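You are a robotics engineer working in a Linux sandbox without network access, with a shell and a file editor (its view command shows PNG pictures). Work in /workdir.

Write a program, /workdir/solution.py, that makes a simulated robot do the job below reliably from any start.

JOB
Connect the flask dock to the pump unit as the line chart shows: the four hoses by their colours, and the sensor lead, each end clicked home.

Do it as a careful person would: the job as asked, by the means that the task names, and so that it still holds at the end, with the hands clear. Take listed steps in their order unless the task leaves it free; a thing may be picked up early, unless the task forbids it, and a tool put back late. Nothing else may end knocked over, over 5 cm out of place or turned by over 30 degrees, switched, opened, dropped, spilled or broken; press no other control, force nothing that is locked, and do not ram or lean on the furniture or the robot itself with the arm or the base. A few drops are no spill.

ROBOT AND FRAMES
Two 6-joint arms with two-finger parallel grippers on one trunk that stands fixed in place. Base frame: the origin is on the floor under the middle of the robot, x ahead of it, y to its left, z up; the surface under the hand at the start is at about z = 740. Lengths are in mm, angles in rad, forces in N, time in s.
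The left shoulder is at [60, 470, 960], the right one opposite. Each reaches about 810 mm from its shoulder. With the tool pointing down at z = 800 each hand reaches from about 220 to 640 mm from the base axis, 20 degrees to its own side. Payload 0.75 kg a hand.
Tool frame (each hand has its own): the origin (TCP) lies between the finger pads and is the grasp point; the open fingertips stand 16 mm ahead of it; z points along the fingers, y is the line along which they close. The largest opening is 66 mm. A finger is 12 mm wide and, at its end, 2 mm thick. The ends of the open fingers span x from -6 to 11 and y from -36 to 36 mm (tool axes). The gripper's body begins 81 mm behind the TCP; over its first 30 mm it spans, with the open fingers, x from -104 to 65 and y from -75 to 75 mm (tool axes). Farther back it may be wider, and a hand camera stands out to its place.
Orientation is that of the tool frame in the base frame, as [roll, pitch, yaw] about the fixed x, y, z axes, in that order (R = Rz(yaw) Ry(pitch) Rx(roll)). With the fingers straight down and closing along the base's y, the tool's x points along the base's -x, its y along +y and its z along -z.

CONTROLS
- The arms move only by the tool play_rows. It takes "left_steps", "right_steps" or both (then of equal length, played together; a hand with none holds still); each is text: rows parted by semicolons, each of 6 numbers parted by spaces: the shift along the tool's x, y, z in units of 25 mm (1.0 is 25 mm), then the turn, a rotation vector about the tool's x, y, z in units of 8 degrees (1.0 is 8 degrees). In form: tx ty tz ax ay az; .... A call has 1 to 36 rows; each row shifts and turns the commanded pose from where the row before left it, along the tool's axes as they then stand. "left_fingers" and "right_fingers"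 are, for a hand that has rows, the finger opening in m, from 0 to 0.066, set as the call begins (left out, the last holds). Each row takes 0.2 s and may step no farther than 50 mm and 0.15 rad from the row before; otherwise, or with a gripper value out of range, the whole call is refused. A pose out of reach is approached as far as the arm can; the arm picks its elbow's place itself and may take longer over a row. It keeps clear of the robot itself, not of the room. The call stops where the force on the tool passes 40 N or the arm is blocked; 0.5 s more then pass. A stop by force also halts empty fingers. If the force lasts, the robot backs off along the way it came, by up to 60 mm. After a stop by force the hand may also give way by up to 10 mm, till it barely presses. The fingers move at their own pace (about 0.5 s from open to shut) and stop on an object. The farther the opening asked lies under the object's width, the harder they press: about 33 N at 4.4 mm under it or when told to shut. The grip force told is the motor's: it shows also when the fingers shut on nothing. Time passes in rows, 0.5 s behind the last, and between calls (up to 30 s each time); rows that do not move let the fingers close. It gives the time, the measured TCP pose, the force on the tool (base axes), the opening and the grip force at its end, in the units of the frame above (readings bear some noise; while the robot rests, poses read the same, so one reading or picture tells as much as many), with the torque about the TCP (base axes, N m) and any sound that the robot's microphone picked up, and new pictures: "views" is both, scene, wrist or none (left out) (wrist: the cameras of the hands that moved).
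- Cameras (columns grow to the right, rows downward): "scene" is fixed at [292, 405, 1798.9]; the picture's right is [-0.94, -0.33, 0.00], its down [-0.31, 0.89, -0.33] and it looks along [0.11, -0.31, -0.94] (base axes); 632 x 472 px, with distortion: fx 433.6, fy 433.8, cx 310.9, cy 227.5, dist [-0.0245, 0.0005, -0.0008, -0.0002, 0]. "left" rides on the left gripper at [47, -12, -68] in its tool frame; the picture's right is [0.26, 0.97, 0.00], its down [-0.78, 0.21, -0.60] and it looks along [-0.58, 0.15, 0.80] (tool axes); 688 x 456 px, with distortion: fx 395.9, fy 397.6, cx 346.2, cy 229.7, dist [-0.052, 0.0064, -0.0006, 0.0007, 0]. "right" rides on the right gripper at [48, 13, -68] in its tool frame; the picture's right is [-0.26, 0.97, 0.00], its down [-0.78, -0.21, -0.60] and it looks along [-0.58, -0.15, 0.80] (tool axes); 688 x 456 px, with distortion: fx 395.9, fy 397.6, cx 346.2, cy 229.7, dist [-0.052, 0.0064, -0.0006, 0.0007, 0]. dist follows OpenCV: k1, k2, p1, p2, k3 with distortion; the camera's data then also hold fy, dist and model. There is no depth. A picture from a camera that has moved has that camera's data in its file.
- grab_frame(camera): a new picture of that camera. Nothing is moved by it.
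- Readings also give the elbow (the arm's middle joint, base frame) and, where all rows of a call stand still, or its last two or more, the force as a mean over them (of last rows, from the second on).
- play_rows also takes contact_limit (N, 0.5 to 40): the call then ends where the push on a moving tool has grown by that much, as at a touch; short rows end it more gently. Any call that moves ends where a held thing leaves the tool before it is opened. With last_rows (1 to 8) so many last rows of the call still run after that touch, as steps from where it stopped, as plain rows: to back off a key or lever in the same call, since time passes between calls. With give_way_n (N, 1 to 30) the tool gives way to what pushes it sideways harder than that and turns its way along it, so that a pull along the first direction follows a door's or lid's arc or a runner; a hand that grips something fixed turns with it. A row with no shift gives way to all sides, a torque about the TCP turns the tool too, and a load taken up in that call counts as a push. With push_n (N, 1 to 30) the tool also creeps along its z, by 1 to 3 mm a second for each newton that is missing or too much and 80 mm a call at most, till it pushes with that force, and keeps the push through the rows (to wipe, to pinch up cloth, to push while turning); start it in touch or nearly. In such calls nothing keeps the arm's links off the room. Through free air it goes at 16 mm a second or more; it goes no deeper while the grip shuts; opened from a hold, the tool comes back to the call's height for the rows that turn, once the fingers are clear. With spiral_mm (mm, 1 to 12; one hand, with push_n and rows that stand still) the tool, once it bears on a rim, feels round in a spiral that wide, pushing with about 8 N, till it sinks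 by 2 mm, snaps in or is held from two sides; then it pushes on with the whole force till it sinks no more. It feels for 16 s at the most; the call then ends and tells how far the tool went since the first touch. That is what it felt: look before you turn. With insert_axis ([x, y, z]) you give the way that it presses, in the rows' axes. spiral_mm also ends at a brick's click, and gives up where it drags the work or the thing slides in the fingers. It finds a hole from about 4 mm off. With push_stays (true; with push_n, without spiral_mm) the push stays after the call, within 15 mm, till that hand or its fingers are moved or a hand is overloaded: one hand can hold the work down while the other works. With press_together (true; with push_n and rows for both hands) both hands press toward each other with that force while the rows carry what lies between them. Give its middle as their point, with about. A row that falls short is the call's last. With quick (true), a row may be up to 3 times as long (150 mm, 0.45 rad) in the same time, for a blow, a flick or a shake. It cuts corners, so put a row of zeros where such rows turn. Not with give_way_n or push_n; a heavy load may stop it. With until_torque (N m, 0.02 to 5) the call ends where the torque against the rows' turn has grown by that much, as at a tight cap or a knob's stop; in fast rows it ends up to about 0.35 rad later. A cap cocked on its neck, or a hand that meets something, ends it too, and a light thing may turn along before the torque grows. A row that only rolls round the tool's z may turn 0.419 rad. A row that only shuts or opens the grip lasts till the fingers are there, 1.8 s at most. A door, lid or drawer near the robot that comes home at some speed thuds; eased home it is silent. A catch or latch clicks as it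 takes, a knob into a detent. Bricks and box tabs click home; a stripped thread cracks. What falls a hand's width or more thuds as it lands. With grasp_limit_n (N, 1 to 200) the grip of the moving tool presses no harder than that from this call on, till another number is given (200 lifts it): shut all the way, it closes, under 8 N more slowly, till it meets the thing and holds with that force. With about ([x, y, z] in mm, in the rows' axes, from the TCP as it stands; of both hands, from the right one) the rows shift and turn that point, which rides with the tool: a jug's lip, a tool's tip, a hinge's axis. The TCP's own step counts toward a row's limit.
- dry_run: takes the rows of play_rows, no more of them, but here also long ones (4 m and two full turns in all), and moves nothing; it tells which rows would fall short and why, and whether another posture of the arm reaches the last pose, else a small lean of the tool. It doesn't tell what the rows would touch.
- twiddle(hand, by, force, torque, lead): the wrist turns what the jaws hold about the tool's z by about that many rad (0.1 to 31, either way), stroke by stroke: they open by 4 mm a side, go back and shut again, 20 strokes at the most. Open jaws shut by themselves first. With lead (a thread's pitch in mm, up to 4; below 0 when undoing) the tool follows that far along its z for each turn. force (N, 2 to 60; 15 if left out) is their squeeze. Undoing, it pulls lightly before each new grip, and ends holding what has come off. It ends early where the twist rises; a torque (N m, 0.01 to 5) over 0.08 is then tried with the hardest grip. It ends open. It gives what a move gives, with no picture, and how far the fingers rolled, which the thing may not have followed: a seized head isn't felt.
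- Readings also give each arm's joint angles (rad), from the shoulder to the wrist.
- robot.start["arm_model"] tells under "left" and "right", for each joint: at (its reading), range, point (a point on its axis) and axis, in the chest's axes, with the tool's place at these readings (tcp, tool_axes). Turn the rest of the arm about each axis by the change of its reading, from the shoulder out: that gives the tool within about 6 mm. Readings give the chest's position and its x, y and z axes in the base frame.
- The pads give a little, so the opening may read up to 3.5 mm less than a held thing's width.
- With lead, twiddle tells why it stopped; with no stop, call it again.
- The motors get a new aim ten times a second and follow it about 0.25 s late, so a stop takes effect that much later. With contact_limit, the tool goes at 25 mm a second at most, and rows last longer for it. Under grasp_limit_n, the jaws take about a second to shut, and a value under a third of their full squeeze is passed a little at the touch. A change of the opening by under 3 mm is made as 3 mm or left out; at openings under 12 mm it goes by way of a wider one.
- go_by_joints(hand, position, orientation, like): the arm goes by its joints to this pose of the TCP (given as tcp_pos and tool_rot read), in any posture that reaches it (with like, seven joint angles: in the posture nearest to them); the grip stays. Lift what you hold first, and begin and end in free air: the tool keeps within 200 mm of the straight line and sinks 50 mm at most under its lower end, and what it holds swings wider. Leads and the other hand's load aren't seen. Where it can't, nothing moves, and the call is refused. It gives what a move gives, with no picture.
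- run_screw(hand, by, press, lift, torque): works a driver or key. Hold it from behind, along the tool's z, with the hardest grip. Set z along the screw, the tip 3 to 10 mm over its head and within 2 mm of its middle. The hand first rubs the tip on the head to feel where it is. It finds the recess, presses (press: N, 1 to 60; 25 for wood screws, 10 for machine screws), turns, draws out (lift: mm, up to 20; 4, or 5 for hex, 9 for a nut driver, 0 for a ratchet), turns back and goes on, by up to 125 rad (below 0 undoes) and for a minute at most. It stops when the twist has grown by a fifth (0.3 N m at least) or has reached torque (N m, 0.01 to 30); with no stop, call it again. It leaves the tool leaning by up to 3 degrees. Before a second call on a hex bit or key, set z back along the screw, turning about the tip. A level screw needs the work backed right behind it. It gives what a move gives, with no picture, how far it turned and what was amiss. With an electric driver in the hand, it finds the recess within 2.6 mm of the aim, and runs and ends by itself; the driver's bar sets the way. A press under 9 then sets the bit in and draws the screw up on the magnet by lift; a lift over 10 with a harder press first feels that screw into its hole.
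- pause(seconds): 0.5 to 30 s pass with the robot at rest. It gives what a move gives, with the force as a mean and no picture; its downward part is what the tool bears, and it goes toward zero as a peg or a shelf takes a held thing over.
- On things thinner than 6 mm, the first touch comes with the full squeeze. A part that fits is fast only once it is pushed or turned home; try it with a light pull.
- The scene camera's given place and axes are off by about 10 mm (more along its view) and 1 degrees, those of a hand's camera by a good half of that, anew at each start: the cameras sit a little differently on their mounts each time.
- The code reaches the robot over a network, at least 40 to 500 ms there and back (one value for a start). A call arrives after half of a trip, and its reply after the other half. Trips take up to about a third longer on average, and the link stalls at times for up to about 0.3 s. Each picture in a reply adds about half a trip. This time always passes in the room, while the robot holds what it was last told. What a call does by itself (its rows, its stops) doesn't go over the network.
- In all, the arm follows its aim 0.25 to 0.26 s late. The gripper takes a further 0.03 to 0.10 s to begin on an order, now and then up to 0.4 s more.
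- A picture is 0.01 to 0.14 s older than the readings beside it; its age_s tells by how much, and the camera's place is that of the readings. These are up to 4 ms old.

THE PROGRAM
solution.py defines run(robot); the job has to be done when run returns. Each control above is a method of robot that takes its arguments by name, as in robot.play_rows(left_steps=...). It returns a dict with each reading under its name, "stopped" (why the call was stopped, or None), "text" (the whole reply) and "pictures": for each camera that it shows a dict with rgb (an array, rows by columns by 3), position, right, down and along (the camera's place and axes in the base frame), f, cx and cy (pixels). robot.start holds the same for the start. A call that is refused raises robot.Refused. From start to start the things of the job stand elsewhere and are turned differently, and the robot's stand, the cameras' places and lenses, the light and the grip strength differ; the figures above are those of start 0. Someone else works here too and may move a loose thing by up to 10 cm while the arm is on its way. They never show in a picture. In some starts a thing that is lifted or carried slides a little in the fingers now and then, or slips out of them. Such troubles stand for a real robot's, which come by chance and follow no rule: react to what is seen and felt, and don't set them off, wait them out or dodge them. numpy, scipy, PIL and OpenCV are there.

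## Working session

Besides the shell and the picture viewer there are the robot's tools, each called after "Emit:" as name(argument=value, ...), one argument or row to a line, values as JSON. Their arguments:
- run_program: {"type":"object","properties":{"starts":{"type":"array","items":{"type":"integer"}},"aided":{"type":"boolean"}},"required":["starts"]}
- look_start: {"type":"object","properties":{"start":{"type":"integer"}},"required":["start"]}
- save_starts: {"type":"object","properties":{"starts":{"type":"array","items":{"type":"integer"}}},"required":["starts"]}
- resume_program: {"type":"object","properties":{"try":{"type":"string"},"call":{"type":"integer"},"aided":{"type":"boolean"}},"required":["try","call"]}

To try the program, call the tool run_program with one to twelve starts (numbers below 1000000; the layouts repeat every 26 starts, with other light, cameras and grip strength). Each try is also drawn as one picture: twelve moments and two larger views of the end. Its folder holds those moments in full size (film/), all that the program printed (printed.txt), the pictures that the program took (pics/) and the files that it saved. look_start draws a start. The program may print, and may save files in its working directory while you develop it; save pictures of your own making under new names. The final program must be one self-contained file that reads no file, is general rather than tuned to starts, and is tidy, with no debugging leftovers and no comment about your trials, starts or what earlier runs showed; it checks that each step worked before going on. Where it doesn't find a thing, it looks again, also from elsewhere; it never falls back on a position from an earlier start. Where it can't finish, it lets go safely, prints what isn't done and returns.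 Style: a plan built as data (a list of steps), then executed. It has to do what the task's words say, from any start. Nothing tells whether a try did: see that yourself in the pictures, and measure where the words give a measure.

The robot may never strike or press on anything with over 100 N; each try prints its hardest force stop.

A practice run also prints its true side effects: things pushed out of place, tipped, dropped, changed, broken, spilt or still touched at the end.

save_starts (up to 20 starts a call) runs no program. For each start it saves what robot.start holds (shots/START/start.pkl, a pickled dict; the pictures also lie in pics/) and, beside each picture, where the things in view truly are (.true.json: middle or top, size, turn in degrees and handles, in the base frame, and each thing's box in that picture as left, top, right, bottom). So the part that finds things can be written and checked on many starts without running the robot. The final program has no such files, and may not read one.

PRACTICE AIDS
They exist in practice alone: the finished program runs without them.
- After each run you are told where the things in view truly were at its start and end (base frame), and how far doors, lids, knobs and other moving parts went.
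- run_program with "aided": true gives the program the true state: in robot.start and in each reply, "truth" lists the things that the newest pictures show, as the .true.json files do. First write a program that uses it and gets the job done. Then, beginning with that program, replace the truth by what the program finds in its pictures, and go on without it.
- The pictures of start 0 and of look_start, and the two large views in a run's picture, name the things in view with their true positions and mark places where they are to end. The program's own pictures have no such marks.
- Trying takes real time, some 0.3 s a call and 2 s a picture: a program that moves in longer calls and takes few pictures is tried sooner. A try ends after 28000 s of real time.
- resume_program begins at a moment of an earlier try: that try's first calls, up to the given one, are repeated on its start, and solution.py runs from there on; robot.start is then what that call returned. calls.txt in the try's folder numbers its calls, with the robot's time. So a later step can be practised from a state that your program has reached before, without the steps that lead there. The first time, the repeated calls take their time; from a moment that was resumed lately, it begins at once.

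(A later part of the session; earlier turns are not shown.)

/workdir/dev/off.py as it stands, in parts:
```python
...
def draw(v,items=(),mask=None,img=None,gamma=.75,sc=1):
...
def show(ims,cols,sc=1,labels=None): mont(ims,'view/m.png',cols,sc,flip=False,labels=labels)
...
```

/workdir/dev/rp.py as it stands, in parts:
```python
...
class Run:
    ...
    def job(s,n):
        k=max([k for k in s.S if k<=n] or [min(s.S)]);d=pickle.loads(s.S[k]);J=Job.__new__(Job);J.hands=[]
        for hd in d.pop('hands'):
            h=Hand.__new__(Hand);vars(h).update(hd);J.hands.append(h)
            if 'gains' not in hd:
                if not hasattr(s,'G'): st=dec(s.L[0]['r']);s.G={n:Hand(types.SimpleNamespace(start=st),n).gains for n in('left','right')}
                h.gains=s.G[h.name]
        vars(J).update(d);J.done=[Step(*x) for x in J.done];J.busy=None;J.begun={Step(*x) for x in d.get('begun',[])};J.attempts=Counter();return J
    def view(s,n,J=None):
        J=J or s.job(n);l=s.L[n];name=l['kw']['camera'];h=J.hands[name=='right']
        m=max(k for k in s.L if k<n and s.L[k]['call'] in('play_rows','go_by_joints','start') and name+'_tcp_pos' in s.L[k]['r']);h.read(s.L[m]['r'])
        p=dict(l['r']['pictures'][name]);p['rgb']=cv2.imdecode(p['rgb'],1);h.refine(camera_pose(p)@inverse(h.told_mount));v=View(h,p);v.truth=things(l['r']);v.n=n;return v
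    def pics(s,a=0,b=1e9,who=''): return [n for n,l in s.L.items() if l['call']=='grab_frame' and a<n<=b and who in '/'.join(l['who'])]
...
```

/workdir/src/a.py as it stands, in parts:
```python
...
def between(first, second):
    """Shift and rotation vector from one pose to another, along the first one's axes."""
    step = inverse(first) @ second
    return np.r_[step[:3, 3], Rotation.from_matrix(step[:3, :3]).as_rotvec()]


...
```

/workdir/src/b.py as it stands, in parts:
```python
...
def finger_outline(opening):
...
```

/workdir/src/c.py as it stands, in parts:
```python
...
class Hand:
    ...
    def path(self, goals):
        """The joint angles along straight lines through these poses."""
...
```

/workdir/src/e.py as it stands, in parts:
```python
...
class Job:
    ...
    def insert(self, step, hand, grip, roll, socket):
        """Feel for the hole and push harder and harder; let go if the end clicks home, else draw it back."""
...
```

Emit:
run_program(
  starts=[105,106,107,108,109,111,138,113,115,116,117,118],
  aided=true,
)

```text
start 105: the program ran to its end; ended at 755 s after 433 calls; force stops 0; side effects: none; picture: runs/030_start105/film.png
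truly, at the start (base frame, mm): red hose middle [439.0, 114.0, 743.0]; hose coupling middle [401.0, 408.0, 748.0], turned 6.0 degrees; hose coupling middle [479.0, -180.0, 748.0], turned 4.0 degrees; green hose middle [296.0, 80.0, 743.0]; hose coupling middle [349.0, 372.0, 748.0], turned 177.0 degrees; hose coupling middle [238.0, -211.0, 748.0], turned -46.0 degrees; blue hose middle [448.0, 17.0, 745.0]; hose coupling middle [476.0, 312.0, 748.0], turned 177.0 degrees; hose coupling middle [430.0, -278.0, 748.0], turned -1.0 degrees; yellow hose middle [297.0, -40.0, 745.0]; hose coupling middle [301.0, 256.0, 748.0], turned 178.0 degrees; hose coupling middle [300.0, -337.0, 748.0], turned 0.0 degrees; sensor lead middle [460.0, -118.0, 744.0]; sensor plug middle [460.0, -352.0, 747.0], turned -180.0 degrees
truly, at the end (base frame, mm): red hose middle [444.0, 93.0, 757.0]; hose coupling middle [499.0, 205.0, 785.0], turned -90.0 degrees; hose coupling middle [499.0, -55.0, 785.0], turned 92.0 degrees; green hose middle [351.0, -9.0, 759.0]; hose coupling middle [499.0, 95.0, 785.0], turned -89.0 degrees; hose coupling middle [499.0, -110.0, 785.0], turned -92.0 degrees; blue hose middle [390.0, 46.0, 760.0]; hose coupling middle [499.0, 260.0, 785.0], turned -76.0 degrees; hose coupling middle [499.0, -165.0, 785.0], turned 101.0 degrees; yellow hose middle [373.0, -33.0, 760.0]; hose coupling middle [499.0, 150.0, 785.0], turned 88.0 degrees; hose coupling middle [499.0, -220.0, 785.0], turned -98.0 degrees; sensor lead middle [428.0, -104.0, 764.0]; sensor plug middle [496.0, -278.0, 785.0], turned 91.0 degrees

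start 106: the program ran to its end; ended at 802 s after 426 calls; force stops 0; side effects: none; picture: runs/030_start106/film.png
truly, at the start (base frame, mm): red hose middle [476.0, 67.0, 743.0]; hose coupling middle [466.0, 364.0, 748.0], turned 1.0 degrees; hose coupling middle [485.0, -230.0, 748.0], turned -1.0 degrees; green hose middle [316.0, 208.0, 743.0]; hose coupling middle [345.0, 501.0, 748.0], turned -174.0 degrees; hose coupling middle [274.0, -82.0, 748.0], turned -178.0 degrees; blue hose middle [406.0, 182.0, 745.0]; hose coupling middle [450.0, 476.0, 748.0], turned -9.0 degrees; hose coupling middle [327.0, -102.0, 749.0], turned 169.0 degrees; yellow hose middle [349.0, 16.0, 746.0]; hose coupling middle [242.0, 289.0, 749.0], turned 13.0 degrees; hose coupling middle [392.0, -275.0, 750.0], turned -128.0 degrees; sensor lead middle [452.0, -12.0, 744.0]; sensor plug middle [447.0, -242.0, 747.0], turned -178.0 degrees; line chart middle [768.0, 60.0, 918.0], turned -91.0 degrees
truly, at the end (base frame, mm): red hose middle [354.0, 180.0, 760.0]; hose coupling middle [499.0, 305.0, 785.0], turned -90.0 degrees; hose coupling middle [499.0, 45.0, 785.0], turned -90.0 degrees; green hose middle [351.0, 88.0, 763.0]; hose coupling middle [499.0, 195.0, 785.0], turned -83.0 degrees; hose coupling middle [499.0, -10.0, 785.0], turned 91.0 degrees; blue hose middle [389.0, 147.0, 761.0]; hose coupling middle [499.0, 360.0, 785.0], turned -89.0 degrees; hose coupling middle [499.0, -65.0, 785.0], turned -93.0 degrees; yellow hose middle [375.0, 63.0, 766.0]; hose coupling middle [499.0, 250.0, 785.0], turned 93.0 degrees; hose coupling middle [499.0, -120.0, 785.0], turned 89.0 degrees; sensor lead middle [429.0, -1.0, 765.0]; sensor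 plug middle [496.0, -178.0, 785.0], turned 94.0 degrees
red to HOUSE: the left hand stopped in row 7 (left hand): the held thing left the tool; the commanded pose is now the measured one

start 107: the program ran to its end; ended at 795 s after 460 calls; force stops 0; side effects: none; picture: runs/030_start107/film.png
truly, at the start (base frame, mm): red hose middle [304.0, 16.0, 743.0]; hose coupling middle [332.0, 312.0, 748.0], turned -6.0 degrees; hose coupling middle [277.0, -280.0, 748.0], turned -8.0 degrees; green hose middle [274.0, 233.0, 743.0]; hose coupling middle [282.0, 530.0, 748.0], turned -179.0 degrees; hose coupling middle [265.0, -64.0, 748.0], turned -14.0 degrees; blue hose middle [439.0, 180.0, 745.0]; hose coupling middle [353.0, 463.0, 748.0], turned -158.0 degrees; hose coupling middle [484.0, -112.0, 748.0], turned 3.0 degrees; yellow hose middle [394.0, 150.0, 745.0]; hose coupling middle [429.0, 444.0, 748.0], turned -16.0 degrees; hose coupling middle [377.0, -147.0, 748.0], turned 179.0 degrees; sensor lead middle [413.0, 14.0, 746.0]; sensor plug middle [438.0, -156.0, 747.0], turned -179.0 degrees; line chart middle [765.0, 101.0, 918.0], turned -89.0 degrees
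truly, at the end (base frame, mm): red hose middle [358.0, 148.0, 761.0]; hose coupling middle [499.0, 305.0, 785.0], turned 88.0 degrees; hose coupling middle [499.0, 45.0, 785.0], turned 106.0 degrees; green hose middle [351.0, 86.0, 763.0]; hose coupling middle [499.0, 195.0, 785.0], turned -87.0 degrees; hose coupling middle [499.0, -10.0, 785.0], turned 92.0 degrees; blue hose middle [387.0, 145.0, 761.0]; hose coupling middle [499.0, 360.0, 785.0], turned -88.0 degrees; hose coupling middle [499.0, -65.0, 785.0], turned -94.0 degrees; yellow hose middle [382.0, 88.0, 763.0]; hose coupling middle [499.0, 250.0, 785.0], turned 89.0 degrees; hose coupling middle [499.0, -120.0, 785.0], turned -91.0 degrees; sensor lead middle [440.0, -17.0, 753.0]; sensor plug middle [496.0, -178.0, 785.0], turned -91.0 degrees
red to HOUSE: the end is not to be made out in the fingers

start 108: the program ran to its end; ended at 749 s after 387 calls; force stops 0; side effects: none; picture: runs/030_start108/film.png
truly, at the start (base frame, mm): red hose middle [445.0, 213.0, 743.0]; hose coupling middle [464.0, 510.0, 748.0], turned -4.0 degrees; hose coupling middle [430.0, -84.0, 748.0], turned -3.0 degrees; green hose middle [306.0, 0.0, 743.0]; hose coupling middle [268.0, 295.0, 748.0], turned -170.0 degrees; hose coupling middle [344.0, -294.0, 748.0], turned -5.0 degrees; blue hose middle [360.0, 119.0, 743.0]; hose coupling middle [342.0, 416.0, 748.0], turned -175.0 degrees; hose coupling middle [378.0, -177.0, 748.0], turned -164.0 degrees; yellow hose middle [414.0, 121.0, 744.0]; hose coupling middle [412.0, 418.0, 748.0], turned -178.0 degrees; hose coupling middle [417.0, -177.0, 749.0], turned -47.0 degrees; sensor lead middle [471.0, -5.0, 745.0]; sensor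 plug middle [437.0, -156.0, 747.0], turned -1.0 degrees; line chart middle [775.0, 88.0, 918.0], turned -91.0 degrees
truly, at the end (base frame, mm): red hose middle [355.0, 159.0, 762.0]; hose coupling middle [499.0, 305.0, 785.0], turned -89.0 degrees; green hose middle [358.0, 133.0, 762.0]; hose coupling middle [499.0, 195.0, 785.0], turned -88.0 degrees; blue hose middle [389.0, 141.0, 763.0]; hose coupling middle [499.0, 360.0, 785.0], turned -75.0 degrees; yellow hose middle [384.0, 92.0, 762.0]; hose coupling middle [499.0, 250.0, 785.0], turned -80.0 degrees; sensor lead middle [472.0, -26.0, 757.0]

start 109: the program ran to its end; ended at 838 s after 438 calls; force stops 0; side effects: none; picture: runs/030_start109/film.png
truly, at the start (base frame, mm): red hose middle [446.0, 258.0, 747.0]; hose coupling middle [437.0, 551.0, 748.0], turned 3.0 degrees; hose coupling middle [372.0, -17.0, 749.0], turned -164.0 degrees; green hose middle [242.0, 200.0, 743.0]; hose coupling middle [224.0, 497.0, 748.0], turned -174.0 degrees; hose coupling middle [259.0, -96.0, 748.0], turned -9.0 degrees; blue hose middle [406.0, 235.0, 745.0]; hose coupling middle [369.0, 528.0, 748.0], turned 178.0 degrees; hose coupling middle [483.0, -50.0, 748.0], turned 12.0 degrees; yellow hose middle [417.0, 40.0, 744.0]; hose coupling middle [463.0, 328.0, 749.0], turned 173.0 degrees; hose coupling middle [415.0, -256.0, 748.0], turned -2.0 degrees; sensor lead middle [450.0, 19.0, 745.0]; sensor plug middle [470.0, -214.0, 747.0], turned -176.0 degrees
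truly, at the end (base frame, mm): red hose middle [359.0, 248.0, 760.0]; hose coupling middle [499.0, 355.0, 785.0], turned -112.0 degrees; hose coupling middle [499.0, 95.0, 785.0], turned 94.0 degrees; green hose middle [351.0, 137.0, 761.0]; hose coupling middle [499.0, 245.0, 785.0], turned -89.0 degrees; hose coupling middle [499.0, 40.0, 785.0], turned -95.0 degrees; blue hose middle [388.0, 197.0, 764.0]; hose coupling middle [499.0, 410.0, 785.0], turned 84.0 degrees; hose coupling middle [499.0, -15.0, 785.0], turned -92.0 degrees; yellow hose middle [373.0, 117.0, 760.0]; hose coupling middle [499.0, 300.0, 785.0], turned 87.0 degrees; hose coupling middle [499.0, -70.0, 785.0], turned -98.0 degrees; sensor lead middle [422.0, 37.0, 762.0]; sensor plug middle [496.0, -128.0, 785.0], turned 102.0 degrees; hot tag middle [490.0, -650.0, 765.0], turned -96.0 degrees

start 111: the program ran to its end; ended at 920 s after 461 calls; force stops 1, the hardest at 40 N; side effects: none; picture: runs/030_start111/film.png
truly, at the start (base frame, mm): red hose middle [395.0, -46.0, 743.0]; hose coupling middle [420.0, 250.0, 748.0], turned -4.0 degrees; hose coupling middle [342.0, -338.0, 748.0], turned -13.0 degrees; green hose middle [242.0, -15.0, 743.0]; hose coupling middle [223.0, 281.0, 748.0], turned -174.0 degrees; hose coupling middle [261.0, -312.0, 748.0], turned -8.0 degrees; blue hose middle [442.0, 61.0, 743.0]; hose coupling middle [471.0, 357.0, 748.0], turned 176.0 degrees; hose coupling middle [412.0, -234.0, 748.0], turned -171.0 degrees; yellow hose middle [286.0, 77.0, 743.0]; hose coupling middle [302.0, 374.0, 748.0], turned -180.0 degrees; hose coupling middle [272.0, -219.0, 748.0], turned -4.0 degrees; sensor lead middle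 [449.0, -74.0, 743.0]; sensor plug middle [427.0, -306.0, 747.0], turned -178.0 degrees
truly, at the end (base frame, mm): red hose middle [370.0, 130.0, 761.0]; hose coupling middle [499.0, 255.0, 785.0], turned -118.0 degrees; hose coupling middle [499.0, -5.0, 785.0], turned -93.0 degrees; green hose middle [351.0, 42.0, 761.0]; hose coupling middle [499.0, 145.0, 785.0], turned -80.0 degrees; hose coupling middle [499.0, -60.0, 785.0], turned -91.0 degrees; blue hose middle [387.0, 101.0, 761.0]; hose coupling middle [499.0, 309.0, 785.0], turned 87.0 degrees; hose coupling middle [499.0, -115.0, 785.0], turned -92.0 degrees; yellow hose middle [372.0, 17.0, 761.0]; hose coupling middle [499.0, 200.0, 785.0], turned -88.0 degrees; hose coupling middle [499.0, -170.0, 785.0], turned -94.0 degrees; sensor lead middle [432.0, -64.0, 752.0]; sensor plug middle [496.0, -228.0, 785.0], turned 94.0 degrees
blue to TAP 3: the right hand stopped in row 9 (right hand): the held thing left the tool; the commanded pose is now the measured one

start 138: the program ran to its end; ended at 1363 s after 750 calls; force stops 5, the hardest at 53 N; side effects: none; picture: runs/030_start138/film.png
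truly, at the start (base frame, mm): red hose middle [408.0, -77.0, 745.0]; hose coupling middle [472.0, 202.0, 749.0], turned -112.0 degrees; hose coupling middle [418.0, -371.0, 748.0], turned 0.0 degrees; green hose middle [225.0, 9.0, 743.0]; hose coupling middle [218.0, 306.0, 748.0], turned -176.0 degrees; blue hose middle [452.0, -72.0, 743.0]; hose coupling middle [385.0, 218.0, 748.0], turned -165.0 degrees; hose coupling middle [486.0, -365.0, 748.0], turned -4.0 degrees; yellow hose middle [343.0, 21.0, 743.0]; hose coupling middle [285.0, 313.0, 748.0], turned -163.0 degrees; hose coupling middle [400.0, -270.0, 748.0], turned -169.0 degrees; sensor lead middle [477.0, -66.0, 745.0]; sensor plug middle [480.0, -295.0, 747.0], turned -174.0 degrees; line chart middle [765.0, 38.0, 918.0], turned -93.0 degrees
truly, at the end (base frame, mm): red hose middle [385.0, 45.0, 752.0]; hose coupling middle [499.0, 255.0, 785.0], turned -87.0 degrees; hose coupling middle [420.0, -239.0, 749.0], turned -166.0 degrees; green hose middle [336.0, -49.0, 753.0]; hose coupling middle [499.0, 145.0, 785.0], turned -72.0 degrees; hose coupling middle [251.0, -328.0, 749.0], turned 157.0 degrees; blue hose middle [371.0, 79.0, 754.0]; hose coupling middle [498.0, 310.0, 785.0], turned -87.0 degrees; hose coupling middle [311.0, -209.0, 748.0], turned 169.0 degrees; yellow hose middle [374.0, -15.0, 753.0]; hose coupling middle [499.0, 200.0, 785.0], turned -88.0 degrees; hose coupling middle [387.0, -304.0, 748.0], turned -166.0 degrees; sensor lead middle [382.0, -53.0, 747.0]; sensor plug middle [304.0, -258.0, 749.0], turned -26.0 degrees
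blue to TAP 3: the end is not to be made out in the fingers
blue to TAP 3: the end is not to be made out in the fingers
blue to TAP 3: the end is not to be made out in the fingers
blue to TAP 3: the end is not to be made out in the fingers
red to TAP 1: the right hand stopped in row 7 (right hand): the force on the tool passed its limit at 40 N (the readings are from after the stop); the commanded pose is now the measured one
red to TAP 1: the right hand stopped in row 5 (right hand): the force on the tool passed its limit at 43 N (the readings are from after the stop); the commanded pose is now the measured one
red to TAP 1: the right hand stopped in row 7 (right hand): the force on the tool passed its limit at 43 N (the readings are from after the stop); the commanded pose is now the measured one
red to TAP 1: the end is not to be made out in the fingers
yellow to TAP 4: the right hand stopped in row 6 (right hand): the held thing left the tool; the commanded pose is now the measured one
yellow to TAP 4: the end is not to be made out in the fingers
yellow to TAP 4: the end is not to be made out in the fingers
yellow to TAP 4: the end is not to be made out in the fingers
green to TAP 2: the end is not to be made out in the fingers
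green to TAP 2: the end is not to be made out in the fingers
green to TAP 2: the end is not to be made out in the fingers
green to TAP 2: the end is not to be made out in the fingers
black to SENSOR: the fingers shut to 0.0 mm, which is not the sleeve
black to SENSOR: the end is not to be made out in the fingers
black to SENSOR: the end is not to be made out in the fingers
CUT OFF

start 113: the program ran to its end; ended at 974 s after 750 calls; force stops 0; side effects: none; picture: runs/030_start113/film.png
truly, at the start (base frame, mm): red hose middle [471.0, 36.0, 743.0]; hose coupling middle [443.0, 331.0, 748.0], turned 4.0 degrees; hose coupling middle [492.0, -260.0, 748.0], turned 0.0 degrees; green hose middle [302.0, 247.0, 743.0]; hose coupling middle [281.0, 544.0, 748.0], turned -174.0 degrees; hose coupling middle [324.0, -49.0, 748.0], turned -8.0 degrees; blue hose middle [422.0, 166.0, 743.0]; hose coupling middle [384.0, 460.0, 748.0], turned -170.0 degrees; hose coupling middle [407.0, -128.0, 751.0], turned 8.0 degrees; yellow hose middle [332.0, 93.0, 743.0]; hose coupling middle [328.0, 390.0, 748.0], turned -176.0 degrees; hose coupling middle [336.0, -204.0, 748.0], turned -1.0 degrees; sensor lead middle [412.0, -4.0, 744.0]; sensor plug middle [414.0, -232.0, 747.0], turned -174.0 degrees
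truly, at the end (base frame, mm): red hose middle [354.0, 181.0, 759.0]; hose coupling middle [499.0, 305.0, 785.0], turned -88.0 degrees; hose coupling middle [499.0, 45.0, 785.0], turned -90.0 degrees; green hose middle [351.0, 88.0, 762.0]; hose coupling middle [499.0, 195.0, 785.0], turned -89.0 degrees; hose coupling middle [499.0, -10.0, 785.0], turned -92.0 degrees; blue hose middle [390.0, 147.0, 760.0]; hose coupling middle [499.0, -65.0, 785.0], turned 94.0 degrees; yellow hose middle [372.0, 67.0, 763.0]; hose coupling middle [499.0, 250.0, 785.0], turned -87.0 degrees; hose coupling middle [499.0, -120.0, 785.0], turned -113.0 degrees; sensor lead middle [435.0, 62.0, 760.0]; sensor plug middle [500.0, -87.0, 747.0], turned -13.0 degrees
black to SENSOR: neither hand can get at the end
black to SENSOR: neither hand can get at the end
black to SENSOR: neither hand can get at the end
black to SENSOR: neither hand can get at the end
black to SENSOR: neither hand can get at the end
black to SENSOR: neither hand can get at the end
black to SENSOR: neither hand can get at the end
black to SENSOR: neither hand can get at the end
black to SENSOR: neither hand can get at the end
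black to SENSOR: neither hand can get at the end
CUT OFF

start 115: the program ran to its end; ended at 955 s after 532 calls; force stops 0; side effects: none; picture: runs/030_start115/film.png
truly, at the start (base frame, mm): red hose middle [349.0, 177.0, 743.0]; hose coupling middle [349.0, 474.0, 748.0], turned -1.0 degrees; hose coupling middle [347.0, -120.0, 748.0], turned -3.0 degrees; green hose middle [330.0, 168.0, 745.0]; hose coupling middle [264.0, 452.0, 748.0], turned -176.0 degrees; hose coupling middle [483.0, -78.0, 749.0], turned 9.0 degrees; blue hose middle [381.0, 32.0, 743.0]; hose coupling middle [428.0, 325.0, 748.0], turned 172.0 degrees; hose coupling middle [334.0, -261.0, 748.0], turned -140.0 degrees; yellow hose middle [268.0, 52.0, 745.0]; hose coupling middle [279.0, 349.0, 749.0], turned -74.0 degrees; hose coupling middle [269.0, -244.0, 748.0], turned -5.0 degrees; sensor lead middle [458.0, -47.0, 743.0]; sensor plug middle [436.0, -283.0, 747.0], turned -177.0 degrees
truly, at the end (base frame, mm): red hose middle [354.0, 184.0, 762.0]; hose coupling middle [499.0, 305.0, 785.0], turned -73.0 degrees; hose coupling middle [499.0, 45.0, 785.0], turned -91.0 degrees; green hose middle [352.0, 95.0, 759.0]; hose coupling middle [499.0, 195.0, 785.0], turned -19.0 degrees; hose coupling middle [499.0, -10.0, 785.0], turned 94.0 degrees; blue hose middle [391.0, 148.0, 759.0]; hose coupling middle [499.0, 360.0, 785.0], turned 89.0 degrees; hose coupling middle [499.0, -65.0, 785.0], turned 102.0 degrees; yellow hose middle [373.0, 68.0, 762.0]; hose coupling middle [499.0, 250.0, 785.0], turned 88.0 degrees; hose coupling middle [499.0, -120.0, 785.0], turned -92.0 degrees; sensor lead middle [428.0, -26.0, 752.0]; sensor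 plug middle [495.0, -179.0, 785.0], turned -78.0 degrees
red to TAP 1: the end does not lie where it was seen
red to TAP 1: the end does not lie where it was seen
red to TAP 1: the end does not lie where it was seen
red to TAP 1: the end does not lie where it was seen
red to TAP 1: the end does not sit home
red to TAP 1: neither hand can get at the end
red to TAP 1: neither hand can get at the end
red to TAP 1: neither hand can get at the end
red to TAP 1: neither hand can get at the end
red to TAP 1: neither hand can get at the end
red to TAP 1: neither hand can get at the end
red to TAP 1: neither hand can get at the end
not done: the red end to TAP 1 on the pump

start 116: the program ran to its end; ended at 872 s after 412 calls; force stops 0; side effects: none; picture: runs/030_start116/film.png
truly, at the start (base frame, mm): red hose middle [415.0, -11.0, 745.0]; hose coupling middle [405.0, 286.0, 748.0], turned 5.0 degrees; hose coupling middle [391.0, -306.0, 748.0], turned 176.0 degrees; green hose middle [305.0, 169.0, 743.0]; hose coupling middle [342.0, 463.0, 748.0], turned 175.0 degrees; hose coupling middle [267.0, -126.0, 748.0], turned -19.0 degrees; blue hose middle [416.0, 79.0, 743.0]; hose coupling middle [460.0, 371.0, 748.0], turned 177.0 degrees; hose coupling middle [370.0, -214.0, 748.0], turned -13.0 degrees; yellow hose middle [383.0, 163.0, 743.0]; hose coupling middle [397.0, 460.0, 748.0], turned 179.0 degrees; hose coupling middle [352.0, -131.0, 748.0], turned -13.0 degrees; sensor lead middle [478.0, -57.0, 744.0]; sensor plug middle [466.0, -294.0, 747.0], turned 4.0 degrees
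truly, at the end (base frame, mm): red hose middle [369.0, 155.0, 765.0]; hose coupling middle [499.0, 305.0, 785.0], turned 89.0 degrees; hose coupling middle [499.0, 45.0, 785.0], turned -92.0 degrees; green hose middle [351.0, 85.0, 766.0]; hose coupling middle [499.0, 195.0, 785.0], turned -40.0 degrees; hose coupling middle [499.0, -10.0, 785.0], turned 93.0 degrees; blue hose middle [390.0, 144.0, 762.0]; hose coupling middle [499.0, 360.0, 785.0], turned -88.0 degrees; hose coupling middle [499.0, -65.0, 785.0], turned -93.0 degrees; yellow hose middle [377.0, 83.0, 763.0]; hose coupling middle [499.0, 250.0, 785.0], turned -87.0 degrees; hose coupling middle [499.0, -120.0, 785.0], turned 101.0 degrees; sensor lead middle [431.0, -31.0, 753.0]; sensor plug middle [496.0, -178.0, 785.0], turned 88.0 degrees

start 117: the program ran to its end; ended at 822 s after 436 calls; force stops 0; side effects: none; picture: runs/030_start117/film.png
truly, at the start (base frame, mm): red hose middle [424.0, 44.0, 745.0]; hose coupling middle [485.0, 331.0, 749.0], turned -114.0 degrees; hose coupling middle [385.0, -248.0, 748.0], turned -12.0 degrees; green hose middle [251.0, 188.0, 743.0]; hose coupling middle [237.0, 485.0, 748.0], turned -175.0 degrees; hose coupling middle [265.0, -109.0, 748.0], turned -9.0 degrees; blue hose middle [436.0, 132.0, 745.0]; hose coupling middle [452.0, 429.0, 748.0], turned 177.0 degrees; hose coupling middle [421.0, -164.0, 748.0], turned -7.0 degrees; yellow hose middle [339.0, 164.0, 743.0]; hose coupling middle [356.0, 461.0, 748.0], turned 180.0 degrees; hose coupling middle [324.0, -132.0, 748.0], turned -5.0 degrees; sensor lead middle [457.0, -36.0, 743.0]; sensor plug middle [436.0, -271.0, 747.0], turned 175.0 degrees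; line chart middle [769.0, 126.0, 918.0], turned -92.0 degrees
truly, at the end (base frame, mm): red hose middle [364.0, 139.0, 760.0]; hose coupling middle [499.0, 305.0, 785.0], turned 88.0 degrees; hose coupling middle [499.0, 45.0, 785.0], turned -90.0 degrees; green hose middle [351.0, 86.0, 761.0]; hose coupling middle [499.0, 195.0, 785.0], turned -88.0 degrees; hose coupling middle [499.0, -10.0, 785.0], turned 92.0 degrees; blue hose middle [390.0, 148.0, 760.0]; hose coupling middle [499.0, 360.0, 785.0], turned -90.0 degrees; hose coupling middle [499.0, -65.0, 785.0], turned -98.0 degrees; yellow hose middle [375.0, 75.0, 760.0]; hose coupling middle [499.0, 250.0, 785.0], turned -88.0 degrees; hose coupling middle [499.0, -120.0, 785.0], turned 107.0 degrees; sensor lead middle [429.0, -20.0, 752.0]; sensor plug middle [496.0, -178.0, 785.0], turned -171.0 degrees
yellow to TAP 4: the right hand stopped in row 3 (right hand): the held thing left the tool; the commanded pose is now the measured one

start 118: the program ran to its end; ended at 1027 s after 549 calls; force stops 0; side effects: none; picture: runs/030_start118/film.png
truly, at the start (base frame, mm): red hose middle [406.0, 29.0, 743.0]; hose coupling middle [452.0, 322.0, 748.0], turned -10.0 degrees; hose coupling middle [360.0, -264.0, 748.0], turned -12.0 degrees; green hose middle [307.0, 188.0, 743.0]; hose coupling middle [349.0, 482.0, 748.0], turned 174.0 degrees; hose coupling middle [265.0, -107.0, 748.0], turned -20.0 degrees; blue hose middle [346.0, 26.0, 743.0]; hose coupling middle [401.0, 318.0, 748.0], turned 171.0 degrees; hose coupling middle [292.0, -266.0, 748.0], turned -169.0 degrees; yellow hose middle [291.0, 141.0, 745.0]; hose coupling middle [293.0, 438.0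, 748.0], turned -1.0 degrees; hose coupling middle [301.0, -156.0, 748.0], turned -175.0 degrees; sensor lead middle [450.0, -18.0, 743.0]; sensor plug middle [420.0, -247.0, 747.0], turned 178.0 degrees
truly, at the end (base frame, mm): red hose middle [357.0, 154.0, 761.0]; hose coupling middle [499.0, 305.0, 785.0], turned -89.0 degrees; hose coupling middle [499.0, 45.0, 785.0], turned -90.0 degrees; green hose middle [354.0, 125.0, 766.0]; hose coupling middle [499.0, 195.0, 785.0], turned -90.0 degrees; hose coupling middle [499.0, -10.0, 785.0], turned -93.0 degrees; blue hose middle [387.0, 148.0, 765.0]; hose coupling middle [499.0, 360.0, 785.0], turned -89.0 degrees; hose coupling middle [499.0, -65.0, 785.0], turned -92.0 degrees; yellow hose middle [372.0, 68.0, 761.0]; hose coupling middle [499.0, 250.0, 785.0], turned -88.0 degrees; hose coupling middle [499.0, -120.0, 785.0], turned -92.0 degrees; sensor lead middle [432.0, -10.0, 752.0]; sensor plug middle [496.0, -178.0, 785.0], turned -127.0 degrees
red to TAP 1: the end does not sit home
red to TAP 1: neither hand can get at the end
red to TAP 1: neither hand can get at the end
red to TAP 1: neither hand can get at the end
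red to TAP 1: neither hand can get at the end
red to TAP 1: neither hand can get at the end
red to TAP 1: neither hand can get at the end
red to TAP 1: neither hand can get at the end
red to TAP 1: neither hand can get at the end
red to TAP 1: neither hand can get at the end
red to TAP 1: neither hand can get at the end
red to TAP 1: neither hand can get at the end
not done: the red end to TAP 1 on the pump
```

```bash
cd /workdir; for s in 138 113 115 118; do echo "== $s"; ./st 030_start$s | cut -c1-170 | head -16; done; grep -B5 "does not sit" runs/030_start11[58]/out.txt | cut -d- -f2- | sed -E 's/ +/ /g' | cut -c1-130; python3 - <<'E'
import sys;sys.path.insert(0,'dev')
from rp import *
import glob
for p in sorted(glob.glob('runs/0[23][059]_*/states.pkl')):
    R=Run(p.split('/')[1]);J=R.job(0)
    print(R.run,*[('UNCAL' if np.allclose(h.mount,h.told_mount) else between(h.told_mount,h.mount)[:3], np.degrees(between(h.told_mount,h.mount)[3:]),np.degrees(h.offsets)) for h in J.hands].__repr__().replace('array','').replace(' ','').split('\n'))
E
```

```text
== 138
red HOUSE @55 l roll -21 lean 24 [471 192 749] 62 lay at [357 139 748] 30
blue FILTER @74 l roll 7 lean 24 [382 209 748] 103 p12 p18 ! p23 p20
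red HOUSE @106 l roll 0 lean 24 [336 171 749] 69 p12 p18 p23 ! p28 p20
blue TAP3 @148 r roll 14 lean 24 [ 449 -199 748 ] -68 lay at [ 327 -217 748] -45 TROUBLE the end is not to be made out in the fingers
blue TAP3 @175 r roll -7 lean 24 [ 315 -213 748] -91 lay at [ 291 -243 748] -60 TROUBLE the end is not to be made out in the fingers
blue TAP3 @207 r roll -14 lean 24 [ 282 -217 749] -102 lay at [ 327 -203 748] -60 TROUBLE the end is not to be made out in the fingers
blue TAP3 @239 r roll 0 lean 24 [ 320 -211 747] -78 lay at [ 291 -225 748] -60 TROUBLE the end is not to be made out in the fingers
red TAP1 @271 r roll 0 lean 24 [ 398 -246 747] -78 TROUBLE the right hand stopped in row 7 (right hand): the force on the tool
red TAP1 @298 r roll 0 lean 24 [ 399 -246 748 ] -77 TROUBLE the right hand stopped in row 5 (right hand): the force on the tool
red TAP1 @323 r roll 0 lean 24 [ 402 -245 748 ] -78 TROUBLE the right hand stopped in row 7 (right hand): the force on the tool
red TAP1 @348 r roll 0 lean 24 [ 408 -243 747] -75 lay at [ 401 -303 748] -75 TROUBLE the end is not to be made out in the fingers
yellow VALLEY @382 l roll 7 lean 24 [294 285 748] 100 p12 p18 p23 ! p28 p20
yellow TAP4 @419 r roll 0 lean 24 [ 375 -302 746] -80 lay at [ 337 -318 748] -75 TROUBLE the right hand stopped in row 6 (right hand): the held thing left t
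yellow TAP4 @442 r roll 0 lean 24 [ 356 -308 746] -84 lay at [ 397 -309 748] -75 TROUBLE the end is not to be made out in the fingers
yellow TAP4 @468 r roll 0 lean 24 [ 392 -310 746] -73 lay at [ 349 -310 748] -75 TROUBLE the end is not to be made out in the fingers
yellow TAP4 @494 r roll 0 lean 24 [ 342 -313 746] -81 lay at [ 385 -312 748] -75 TROUBLE the end is not to be made out in the fingers
== 113
red HOUSE @53 l roll -14 lean 12 [441 332 747] 95 NOROLL lay at [369 317 748] 75
red HOUSE @71 l roll 0 lean 24 [365 327 747] 97 p12 p18 ! p23 p20
red TAP1 @102 r roll 28 lean 168 [ 496 -191 745] -75 NOROLL lay at [ 382 -196 748] -75
red TAP1 @120 r roll 0 lean 24 [ 381 -201 746] -81 p12 p18 ! p23 p20
green TAP2 @152 r roll 0 lean 24 [301 -39 747] -72 p12 p18 ! p23 p20
green HIGHLAND @184 l roll 0 lean 24 [267 466 745] 89 p12 p18 ! p23 p20
blue TAP3 @214 r roll 0 lean 24 [ 412 -129 746 ] -93 p12 p18 ! p23 p20
blue FILTER @243 l roll 0 lean 24 [392 436 746 ] 77 p12 p18 ! p23 p20
yellow TAP4 @272 r roll 0 lean 24 [ 344 -188 747] -66 p12 ! p18 p20
yellow VALLEY @302 l roll 0 lean 24 [281 356 747] 80 p12 p18 ! p23 p20
black SENSOR @358 TROUBLE neither hand can get at the end
black SENSOR @406 TROUBLE neither hand can get at the end
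black SENSOR @454 TROUBLE neither hand can get at the end
black SENSOR @502 TROUBLE neither hand can get at the end
black SENSOR @533 TROUBLE neither hand can get at the end
black SENSOR @591 TROUBLE neither hand can get at the end
== 115
green TAP2 @52 r roll 14 lean 24 [ 510 -100 747] -52 S p12 ! p18 p20
green HIGHLAND @82 l roll 0 lean 24 [266 467 746] 96 p12 p18 ! p23 p20
blue FILTER @113 l roll -7 lean 24 [437 349 747 ] 84 p12 p18 ! p23 p20
blue TAP3 @144 r roll 0 lean 24 [ 381 -166 748] -98 NOROLL lay at [ 419 -151 748] -75
blue TAP3 @169 r roll 0 lean 24 [ 420 -149 748] -80 S p12 p18 ! p23 p20
yellow VALLEY @204 l roll 0 lean 24 [293 365 748] 94 p12 p18 ! p23 p20
yellow TAP4 @235 r roll -7 lean 24 [ 274 -223 749] -92 S p12 ! p18 p20
red TAP1 @269 l roll 0 lean 32 [ 372 -112 745] -79 TROUBLE the end does not lie where it was seen
red TAP1 @283 l roll 0 lean 32 [ 371 -105 746] -77 TROUBLE the end does not lie where it was seen
red TAP1 @297 l roll 0 lean 32 [ 371 -105 745] -78 TROUBLE the end does not lie where it was seen
red TAP1 @311 l roll 0 lean 32 [ 372 -114 745] -82 TROUBLE the end does not lie where it was seen
red HOUSE @324 l roll 0 lean 24 [355 500 747] 86 p12 p18 ! p23 p20
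black SENSOR @355 r roll 0 lean 24 [ 451 -303 749] -90 S p12 ! p18 p20
red TAP1 @388 r roll 0 lean 24 [ 358 -152 748] -84 S p12 p18 ! p23 p20 I0.91 I1.00 I0.95 I0.92 I0.00 TROUBLE the end does not sit home I0.92 I0.99 I0.95 I0.95
red TAP1 @448 I0.00 TROUBLE neither hand can get at the end
red TAP1 @456 I0.00 TROUBLE neither hand can get at the end
== 118
yellow TAP4 @56 r roll -7 lean 24 [ 310 -166 751] -90 p12 p18 ! p23 p20
yellow VALLEY @89 l roll 0 lean 24 [294 364 748] 89 S p12 p18 ! p23 p20
green TAP2 @120 r roll -21 lean 24 [ 275 -116 752] -101 NOROLL lay at [ 362 -117 748] -60
green TAP2 @142 r roll 0 lean 24 [ 352 -125 750] -73 S p12 p18 ! p23 p20
green HIGHLAND @181 l roll 0 lean 24 [350 483 747] 83 S p12 p18 ! p23 p20
blue TAP3 @213 r roll -7 lean 24 [ 296 -275 751 ] -104 p12 p18 ! p23 p20
red TAP1 @249 r roll 0 lean 24 [ 365 -277 751] -102 S p12 p18 ! p23 p20
red HOUSE @285 l roll 0 lean -156 [494 467 749] 63 NOROLL lay at [416 483 748] 75
red HOUSE @306 l roll 0 lean 24 [412 492 747] 79 p12 ! p18 p20
blue FILTER @335 l roll 0 lean 24 [297 411 747] 90 p12 ! p18 p20
black SENSOR @373 r roll 0 lean 24 [ 425 -265 750] -96 p12 ! p18 p20 I0.86 I1.00 I0.94 I0.86 I0.00 TROUBLE the end does not sit home I0.98 I1.00 I1.00 I1.00
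red TAP1 @433 I0.00 TROUBLE neither hand can get at the end
red TAP1 @441 I0.00 TROUBLE neither hand can get at the end
red TAP1 @449 I0.00 TROUBLE neither hand can get at the end
red TAP1 @457 I0.00 TROUBLE neither hand can get at the end
red TAP1 @465 I0.00 TROUBLE neither hand can get at the end
430 sight/press l t793 [446.1 4.8 829.4] F [-5 6 0] op 65.5 
431 PIC l sight/look
432 sight/press l t795 [407.4 5.1 866.4] F [ 5 -6 -2] op 65.5 
 socket [542.2 19.9 782.8] [ 0.2 -0.3 3.7] hits 91/95
 inspected red pump TAP 1 [ 0. -0. 0.] support 0.00 TRUE [499, 45, 785] tilt 90
runs/030_start115/out.txt:TROUBLE the end does not sit home
-
415 sight/press l t810 [436.4 5.9 832.6] F [-4 6 2] op 66.1 
416 PIC l sight/look
417 sight/press l t812 [397.3 5.9 868.7] F [ 4 -6 -2] op 66.1 
 socket [543.6 17.6 781.1] [ 0.8 -0.1 5.1] hits 94/104
 inspected red pump TAP 1 [-0. 0. 0.] support 0.00 TRUE [499, -10, 785] tilt 91
runs/030_start118/out.txt:TROUBLE the end does not sit home
025_start0 [(([-1.5,3.7,-1.5]),([-0.4,0.1,0.4]),([0.1,-0.4,0.2,0.6,-0.6,-0.])),(([-0.7,-4.4,-0.8]),([0.,-0.5,0.5]),([-0.7,-0.3,-0.1,1.2,1.2,0.7]))]
025_start4 [(([0.3,4.1,5.5]),([-0.2,0.4,0.4]),([-1.,-0.,-0.4,2.2,0.3,-3.])),(([-2.2,1.,-11.9]),([-0.4,0.1,0.]),([1.,0.3,-0.3,-2.4,-0.9,0.]))]
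029_start10 [(([-0.1,4.,-2.6]),([0.1,-0.4,0.1]),([0.4,-0.8,1.,-1.6,1.5,2.])),(([-1.9,-2.6,-4.7]),([0.1,-0.7,0.4]),([2.5,-0.2,0.2,-4.9,-0.7,-2.4]))]
029_start112 [(([3.4,-7.3,-1.5]),([0.,-0.4,-0.5]),([1.6,-0.7,0.6,-0.8,-2.2,1.4])),(([-2.4,2.2,4.5]),([-0.5,-0.1,0.2]),([-0.3,0.,-0.3,-1.,2.8,2.]))]
029_start147 [(([4.9,-0.3,-0.8]),([-0.2,-0.1,-0.2]),([0.8,-0.7,0.4,-0.5,0.8,-1.6])),(([0.1,2.3,15.1]),([0.7,-0.2,0.5]),([0.9,0.4,-0.5,-3.4,2.7,0.9]))]
029_start15 [(([4.,-6.1,2.2]),([-0.4,0.4,0.3]),([-0.4,-0.4,0.,0.3,-0.6,1.1])),(([-0.6,2.4,10.5]),([-0.,0.1,-0.]),([-0.2,0.1,-0.7,2.2,-0.9,1.2]))]
029_start159 [(([2.1,0.8,0.1]),([-0.1,0.8,-0.2]),([-1.2,-0.1,-0.1,1.1,2.9,0.7])),(([-4.6,1.2,6.4]),([-0.4,-0.2,0.]),([1.,0.,-0.2,-0.5,-0.4,2.2]))]
029_start6 [(([-3.2,6.4,1.2]),([0.2,-0.1,-0.5]),([-1.,-0.4,0.2,1.1,0.5,1.2])),(([-2.7,0.6,-3.8]),([0.1,0.4,-0.6]),([0.3,-0.1,-0.1,0.9,-1.9,-3.3]))]
030_start105 [(([-2.3,-3.5,-3.]),([0.1,-0.3,0.1]),([-1.1,-0.6,0.3,3.1,1.3,1.5])),(([-5.9,-2.4,16.1]),([0.3,-0.2,0.4]),([0.8,-0.3,0.3,-1.,-0.7,-0.7]))]
030_start106 [(([1.3,4.4,4.4]),([0.5,-0.3,0.1]),([-1.5,-0.1,-0.3,3.6,0.9,-3.9])),(([-0.8,-1.3,-0.3]),([-0.3,-0.3,-0.5]),([0.6,0.3,-0.4,-1.4,0.1,3.9]))]
030_start107 [(([-0.3,3.2,-8.2]),([-0.1,-0.2,-0.1]),([-0.9,-0.7,0.6,1.,2.6,1.2])),(([-3.1,3.5,7.6]),([-0.3,-0.2,0.5]),([1.2,-0.2,-0.3,-0.6,-0.1,2.6]))]
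030_start108 [(([5.1,-6.6,9.]),([-0.2,-0.3,-0.4]),([-1.2,-0.1,-0.3,2.4,0.3,-3.1])),(([-0.4,-2.2,1.8]),([0.,-0.6,0.3]),([1.1,0.4,-0.5,-2.5,-0.8,-0.2]))]
030_start109 [(([-0.4,-2.7,-1.2]),([-0.2,-0.1,0.]),([-0.6,-0.7,0.6,1.7,-0.,2.8])),(([-1.1,1.3,14.9]),([-0.4,-0.2,0.]),([-0.4,-0.2,-0.4,2.2,0.3,-0.5]))]
030_start111 [(([1.3,-5.8,2.8]),([-0.2,0.6,0.1]),([-0.3,-0.5,0.3,2.,-0.6,0.7])),(([-1.1,-0.6,-6.2]),([0.6,-0.3,0.2]),([-1.,0.3,-0.7,2.,1.2,-1.6]))]
030_start113 [(([-1.5,1.4,-0.9]),([0.5,-0.,-0.1]),([0.4,-0.4,0.2,-1.4,0.1,0.9])),(([-2.9,-1.6,-0.7]),([0.4,0.1,-0.2]),([1.7,0.1,-0.1,-3.6,-0.7,-4.8]))]
030_start115 [(([-1.4,3.3,10.2]),([0.3,-0.1,0.1]),([-2.4,0.4,-0.7,-2.3,0.2,-0.5])),(([9.2,1.3,0.4]),([-0.5,0.6,0.]),([-3.6,0.5,-2.,2.7,1.,-4.2]))]
030_start116 [(([-0.,2.,-6.2]),([0.3,0.3,0.1]),([-0.7,-0.4,0.,2.,1.2,-2.8])),(([2.3,2.5,5.4]),([-0.6,-0.2,-0.1]),([-0.5,-0.1,-0.4,2.4,1.4,-2.1]))]
030_start117 [(([-6.2,1.5,0.8]),([0.,0.1,-0.4]),([0.2,-1.,1.,0.6,0.1,-0.9])),(([2.7,2.7,15.5]),([0.1,-0.2,-0.]),([-1.4,-0.6,-0.3,4.4,3.,-4.7]))]
030_start118 [(([-4.8,-1.5,3.]),([-0.6,0.1,-0.3]),([-3.3,0.6,-1.2,0.8,-0.2,-5.1])),(([2.3,3.1,12.4]),([-0.2,-0.,0.9]),([-3.,-0.,-0.9,1.7,2.2,-2.]))]
030_start138 [(([-3.7,2.2,-6.]),([-0.5,0.3,0.1]),([1.9,-0.7,0.7,-0.9,-2.2,1.6])),(([-7.6,0.9,18.5]),([-0.3,1.,-0.3]),([0.1,-0.9,-0.1,-0.7,3.4,3.9]))]
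```

```bash
cd /workdir && ./sc 030_start138 148 | grep -vE "lay/"; cat > dev/t31.py <<'E'
from rp import *
R=Run('030_start138');J=R.job(148)
ns=R.pics(20,36)[:5];vs=[R.view(n,J) for n in ns];v=copy(vs[0]);v.rgb=np.mean([x.rgb for x in vs],0)
ims=[draw(v,[(v.tool,finger_outline(v.opening))])]
for n in R.pics(148,175)[-3:]:
    v=R.view(n,J);ims.append(draw(v,[(v.tool,finger_outline(v.opening))]))
show(ims,2,.95)
E
python3 dev/t31.py
```

```text
 checkpoint 148
 grasp right roll 14 at [ 2.2 0. 14.7] lean 24.0 yaw 0.0 corner 6.6 -2.1
150 sight/press r t278 [ 439.7 -111.3 805.6] F [-4 -4 2] op 66.0 
152 sight/press r t280 [ 399.7 -112.2 865.7] F [ 4 5 -2] op 66.0 
 socket [ 513.1 -123.6 785.7] [ 0.9 -1.4 0.1] hits 246/272
153 pick/press r t285 [ 409.7 -150.8 812. ] F [0 2 2] op 25.2 
 hover [ 449.4 -199.4 748. ] -68 pitch 0 support 0.86 TRUE [456, -189, 749] tilt 90
155 settle/press r t288 [ 439.8 -190.2 772.7] F [0 0 2] op 25.2 
 hover [ 450.8 -198.3 748.1] -68 pitch 0 support 0.95 TRUE [456, -189, 749] tilt 90
157 settle/press r t291 [ 444.5 -187. 763.6] F [-6 -4 3] op 25.2 
158 settle/press r t293 [ 444. -188. 763.6] F [1 0 2] op 25.0 
159 pick/press r t295 [ 447.9 -185.4 762. ] F [-9 -6 16] op 25.4 
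 BLOCKED [-1.4 2.6 10.5]
160 pick/set_fingers r t297 [ 447.9 -185.7 761.4] F [-8 -4 14] op 19.0 
161 pick/press r t299 [ 448.4 -185.5 761.2] F [-7 -6 16] op 19.0 
162 pick/set_fingers r t300 [ 449.5 -185.1 761.1] F [-5 -2 15] op 15.4 
163 press r t302 [ 439.6 -192.1 779. ] F [ 4 4 -4] op 15.4 
 grip at [ 4.2 -0.2 9.5] lean 24.7 yaw 0.3 corner 10.6 -5.9 support 0.07
 lay at [ 327.2 -217.8 748.5] -45
166 carry/press r t306 [ 316.8 -208.5 766. ] F [2 4 2] op 15.4 
TROUBLE the end is not to be made out in the fingers
170 withdraw/set_fingers r t317 [ 305.6 -222. 822.6] F [ 2 3 -3] op 25.2 
171 withdraw/press r t319 [ 296.3 -219.2 843.9] F [ 1 0 -4] op 25.2 
172 withdraw/press r t320 [ 282.9 -228.6 904.1] F [ 1 0 -3] op 25.2 
173 withdraw/reset_aim r t321 [ 282.7 -228.5 903.8] F [0 0 1] op 25.2 
174 look_from/press r t325 [ 307.1 -220.8 1030.6] F [-4 -4 -3] op 66.0 
STEP blue pump TAP 3
```

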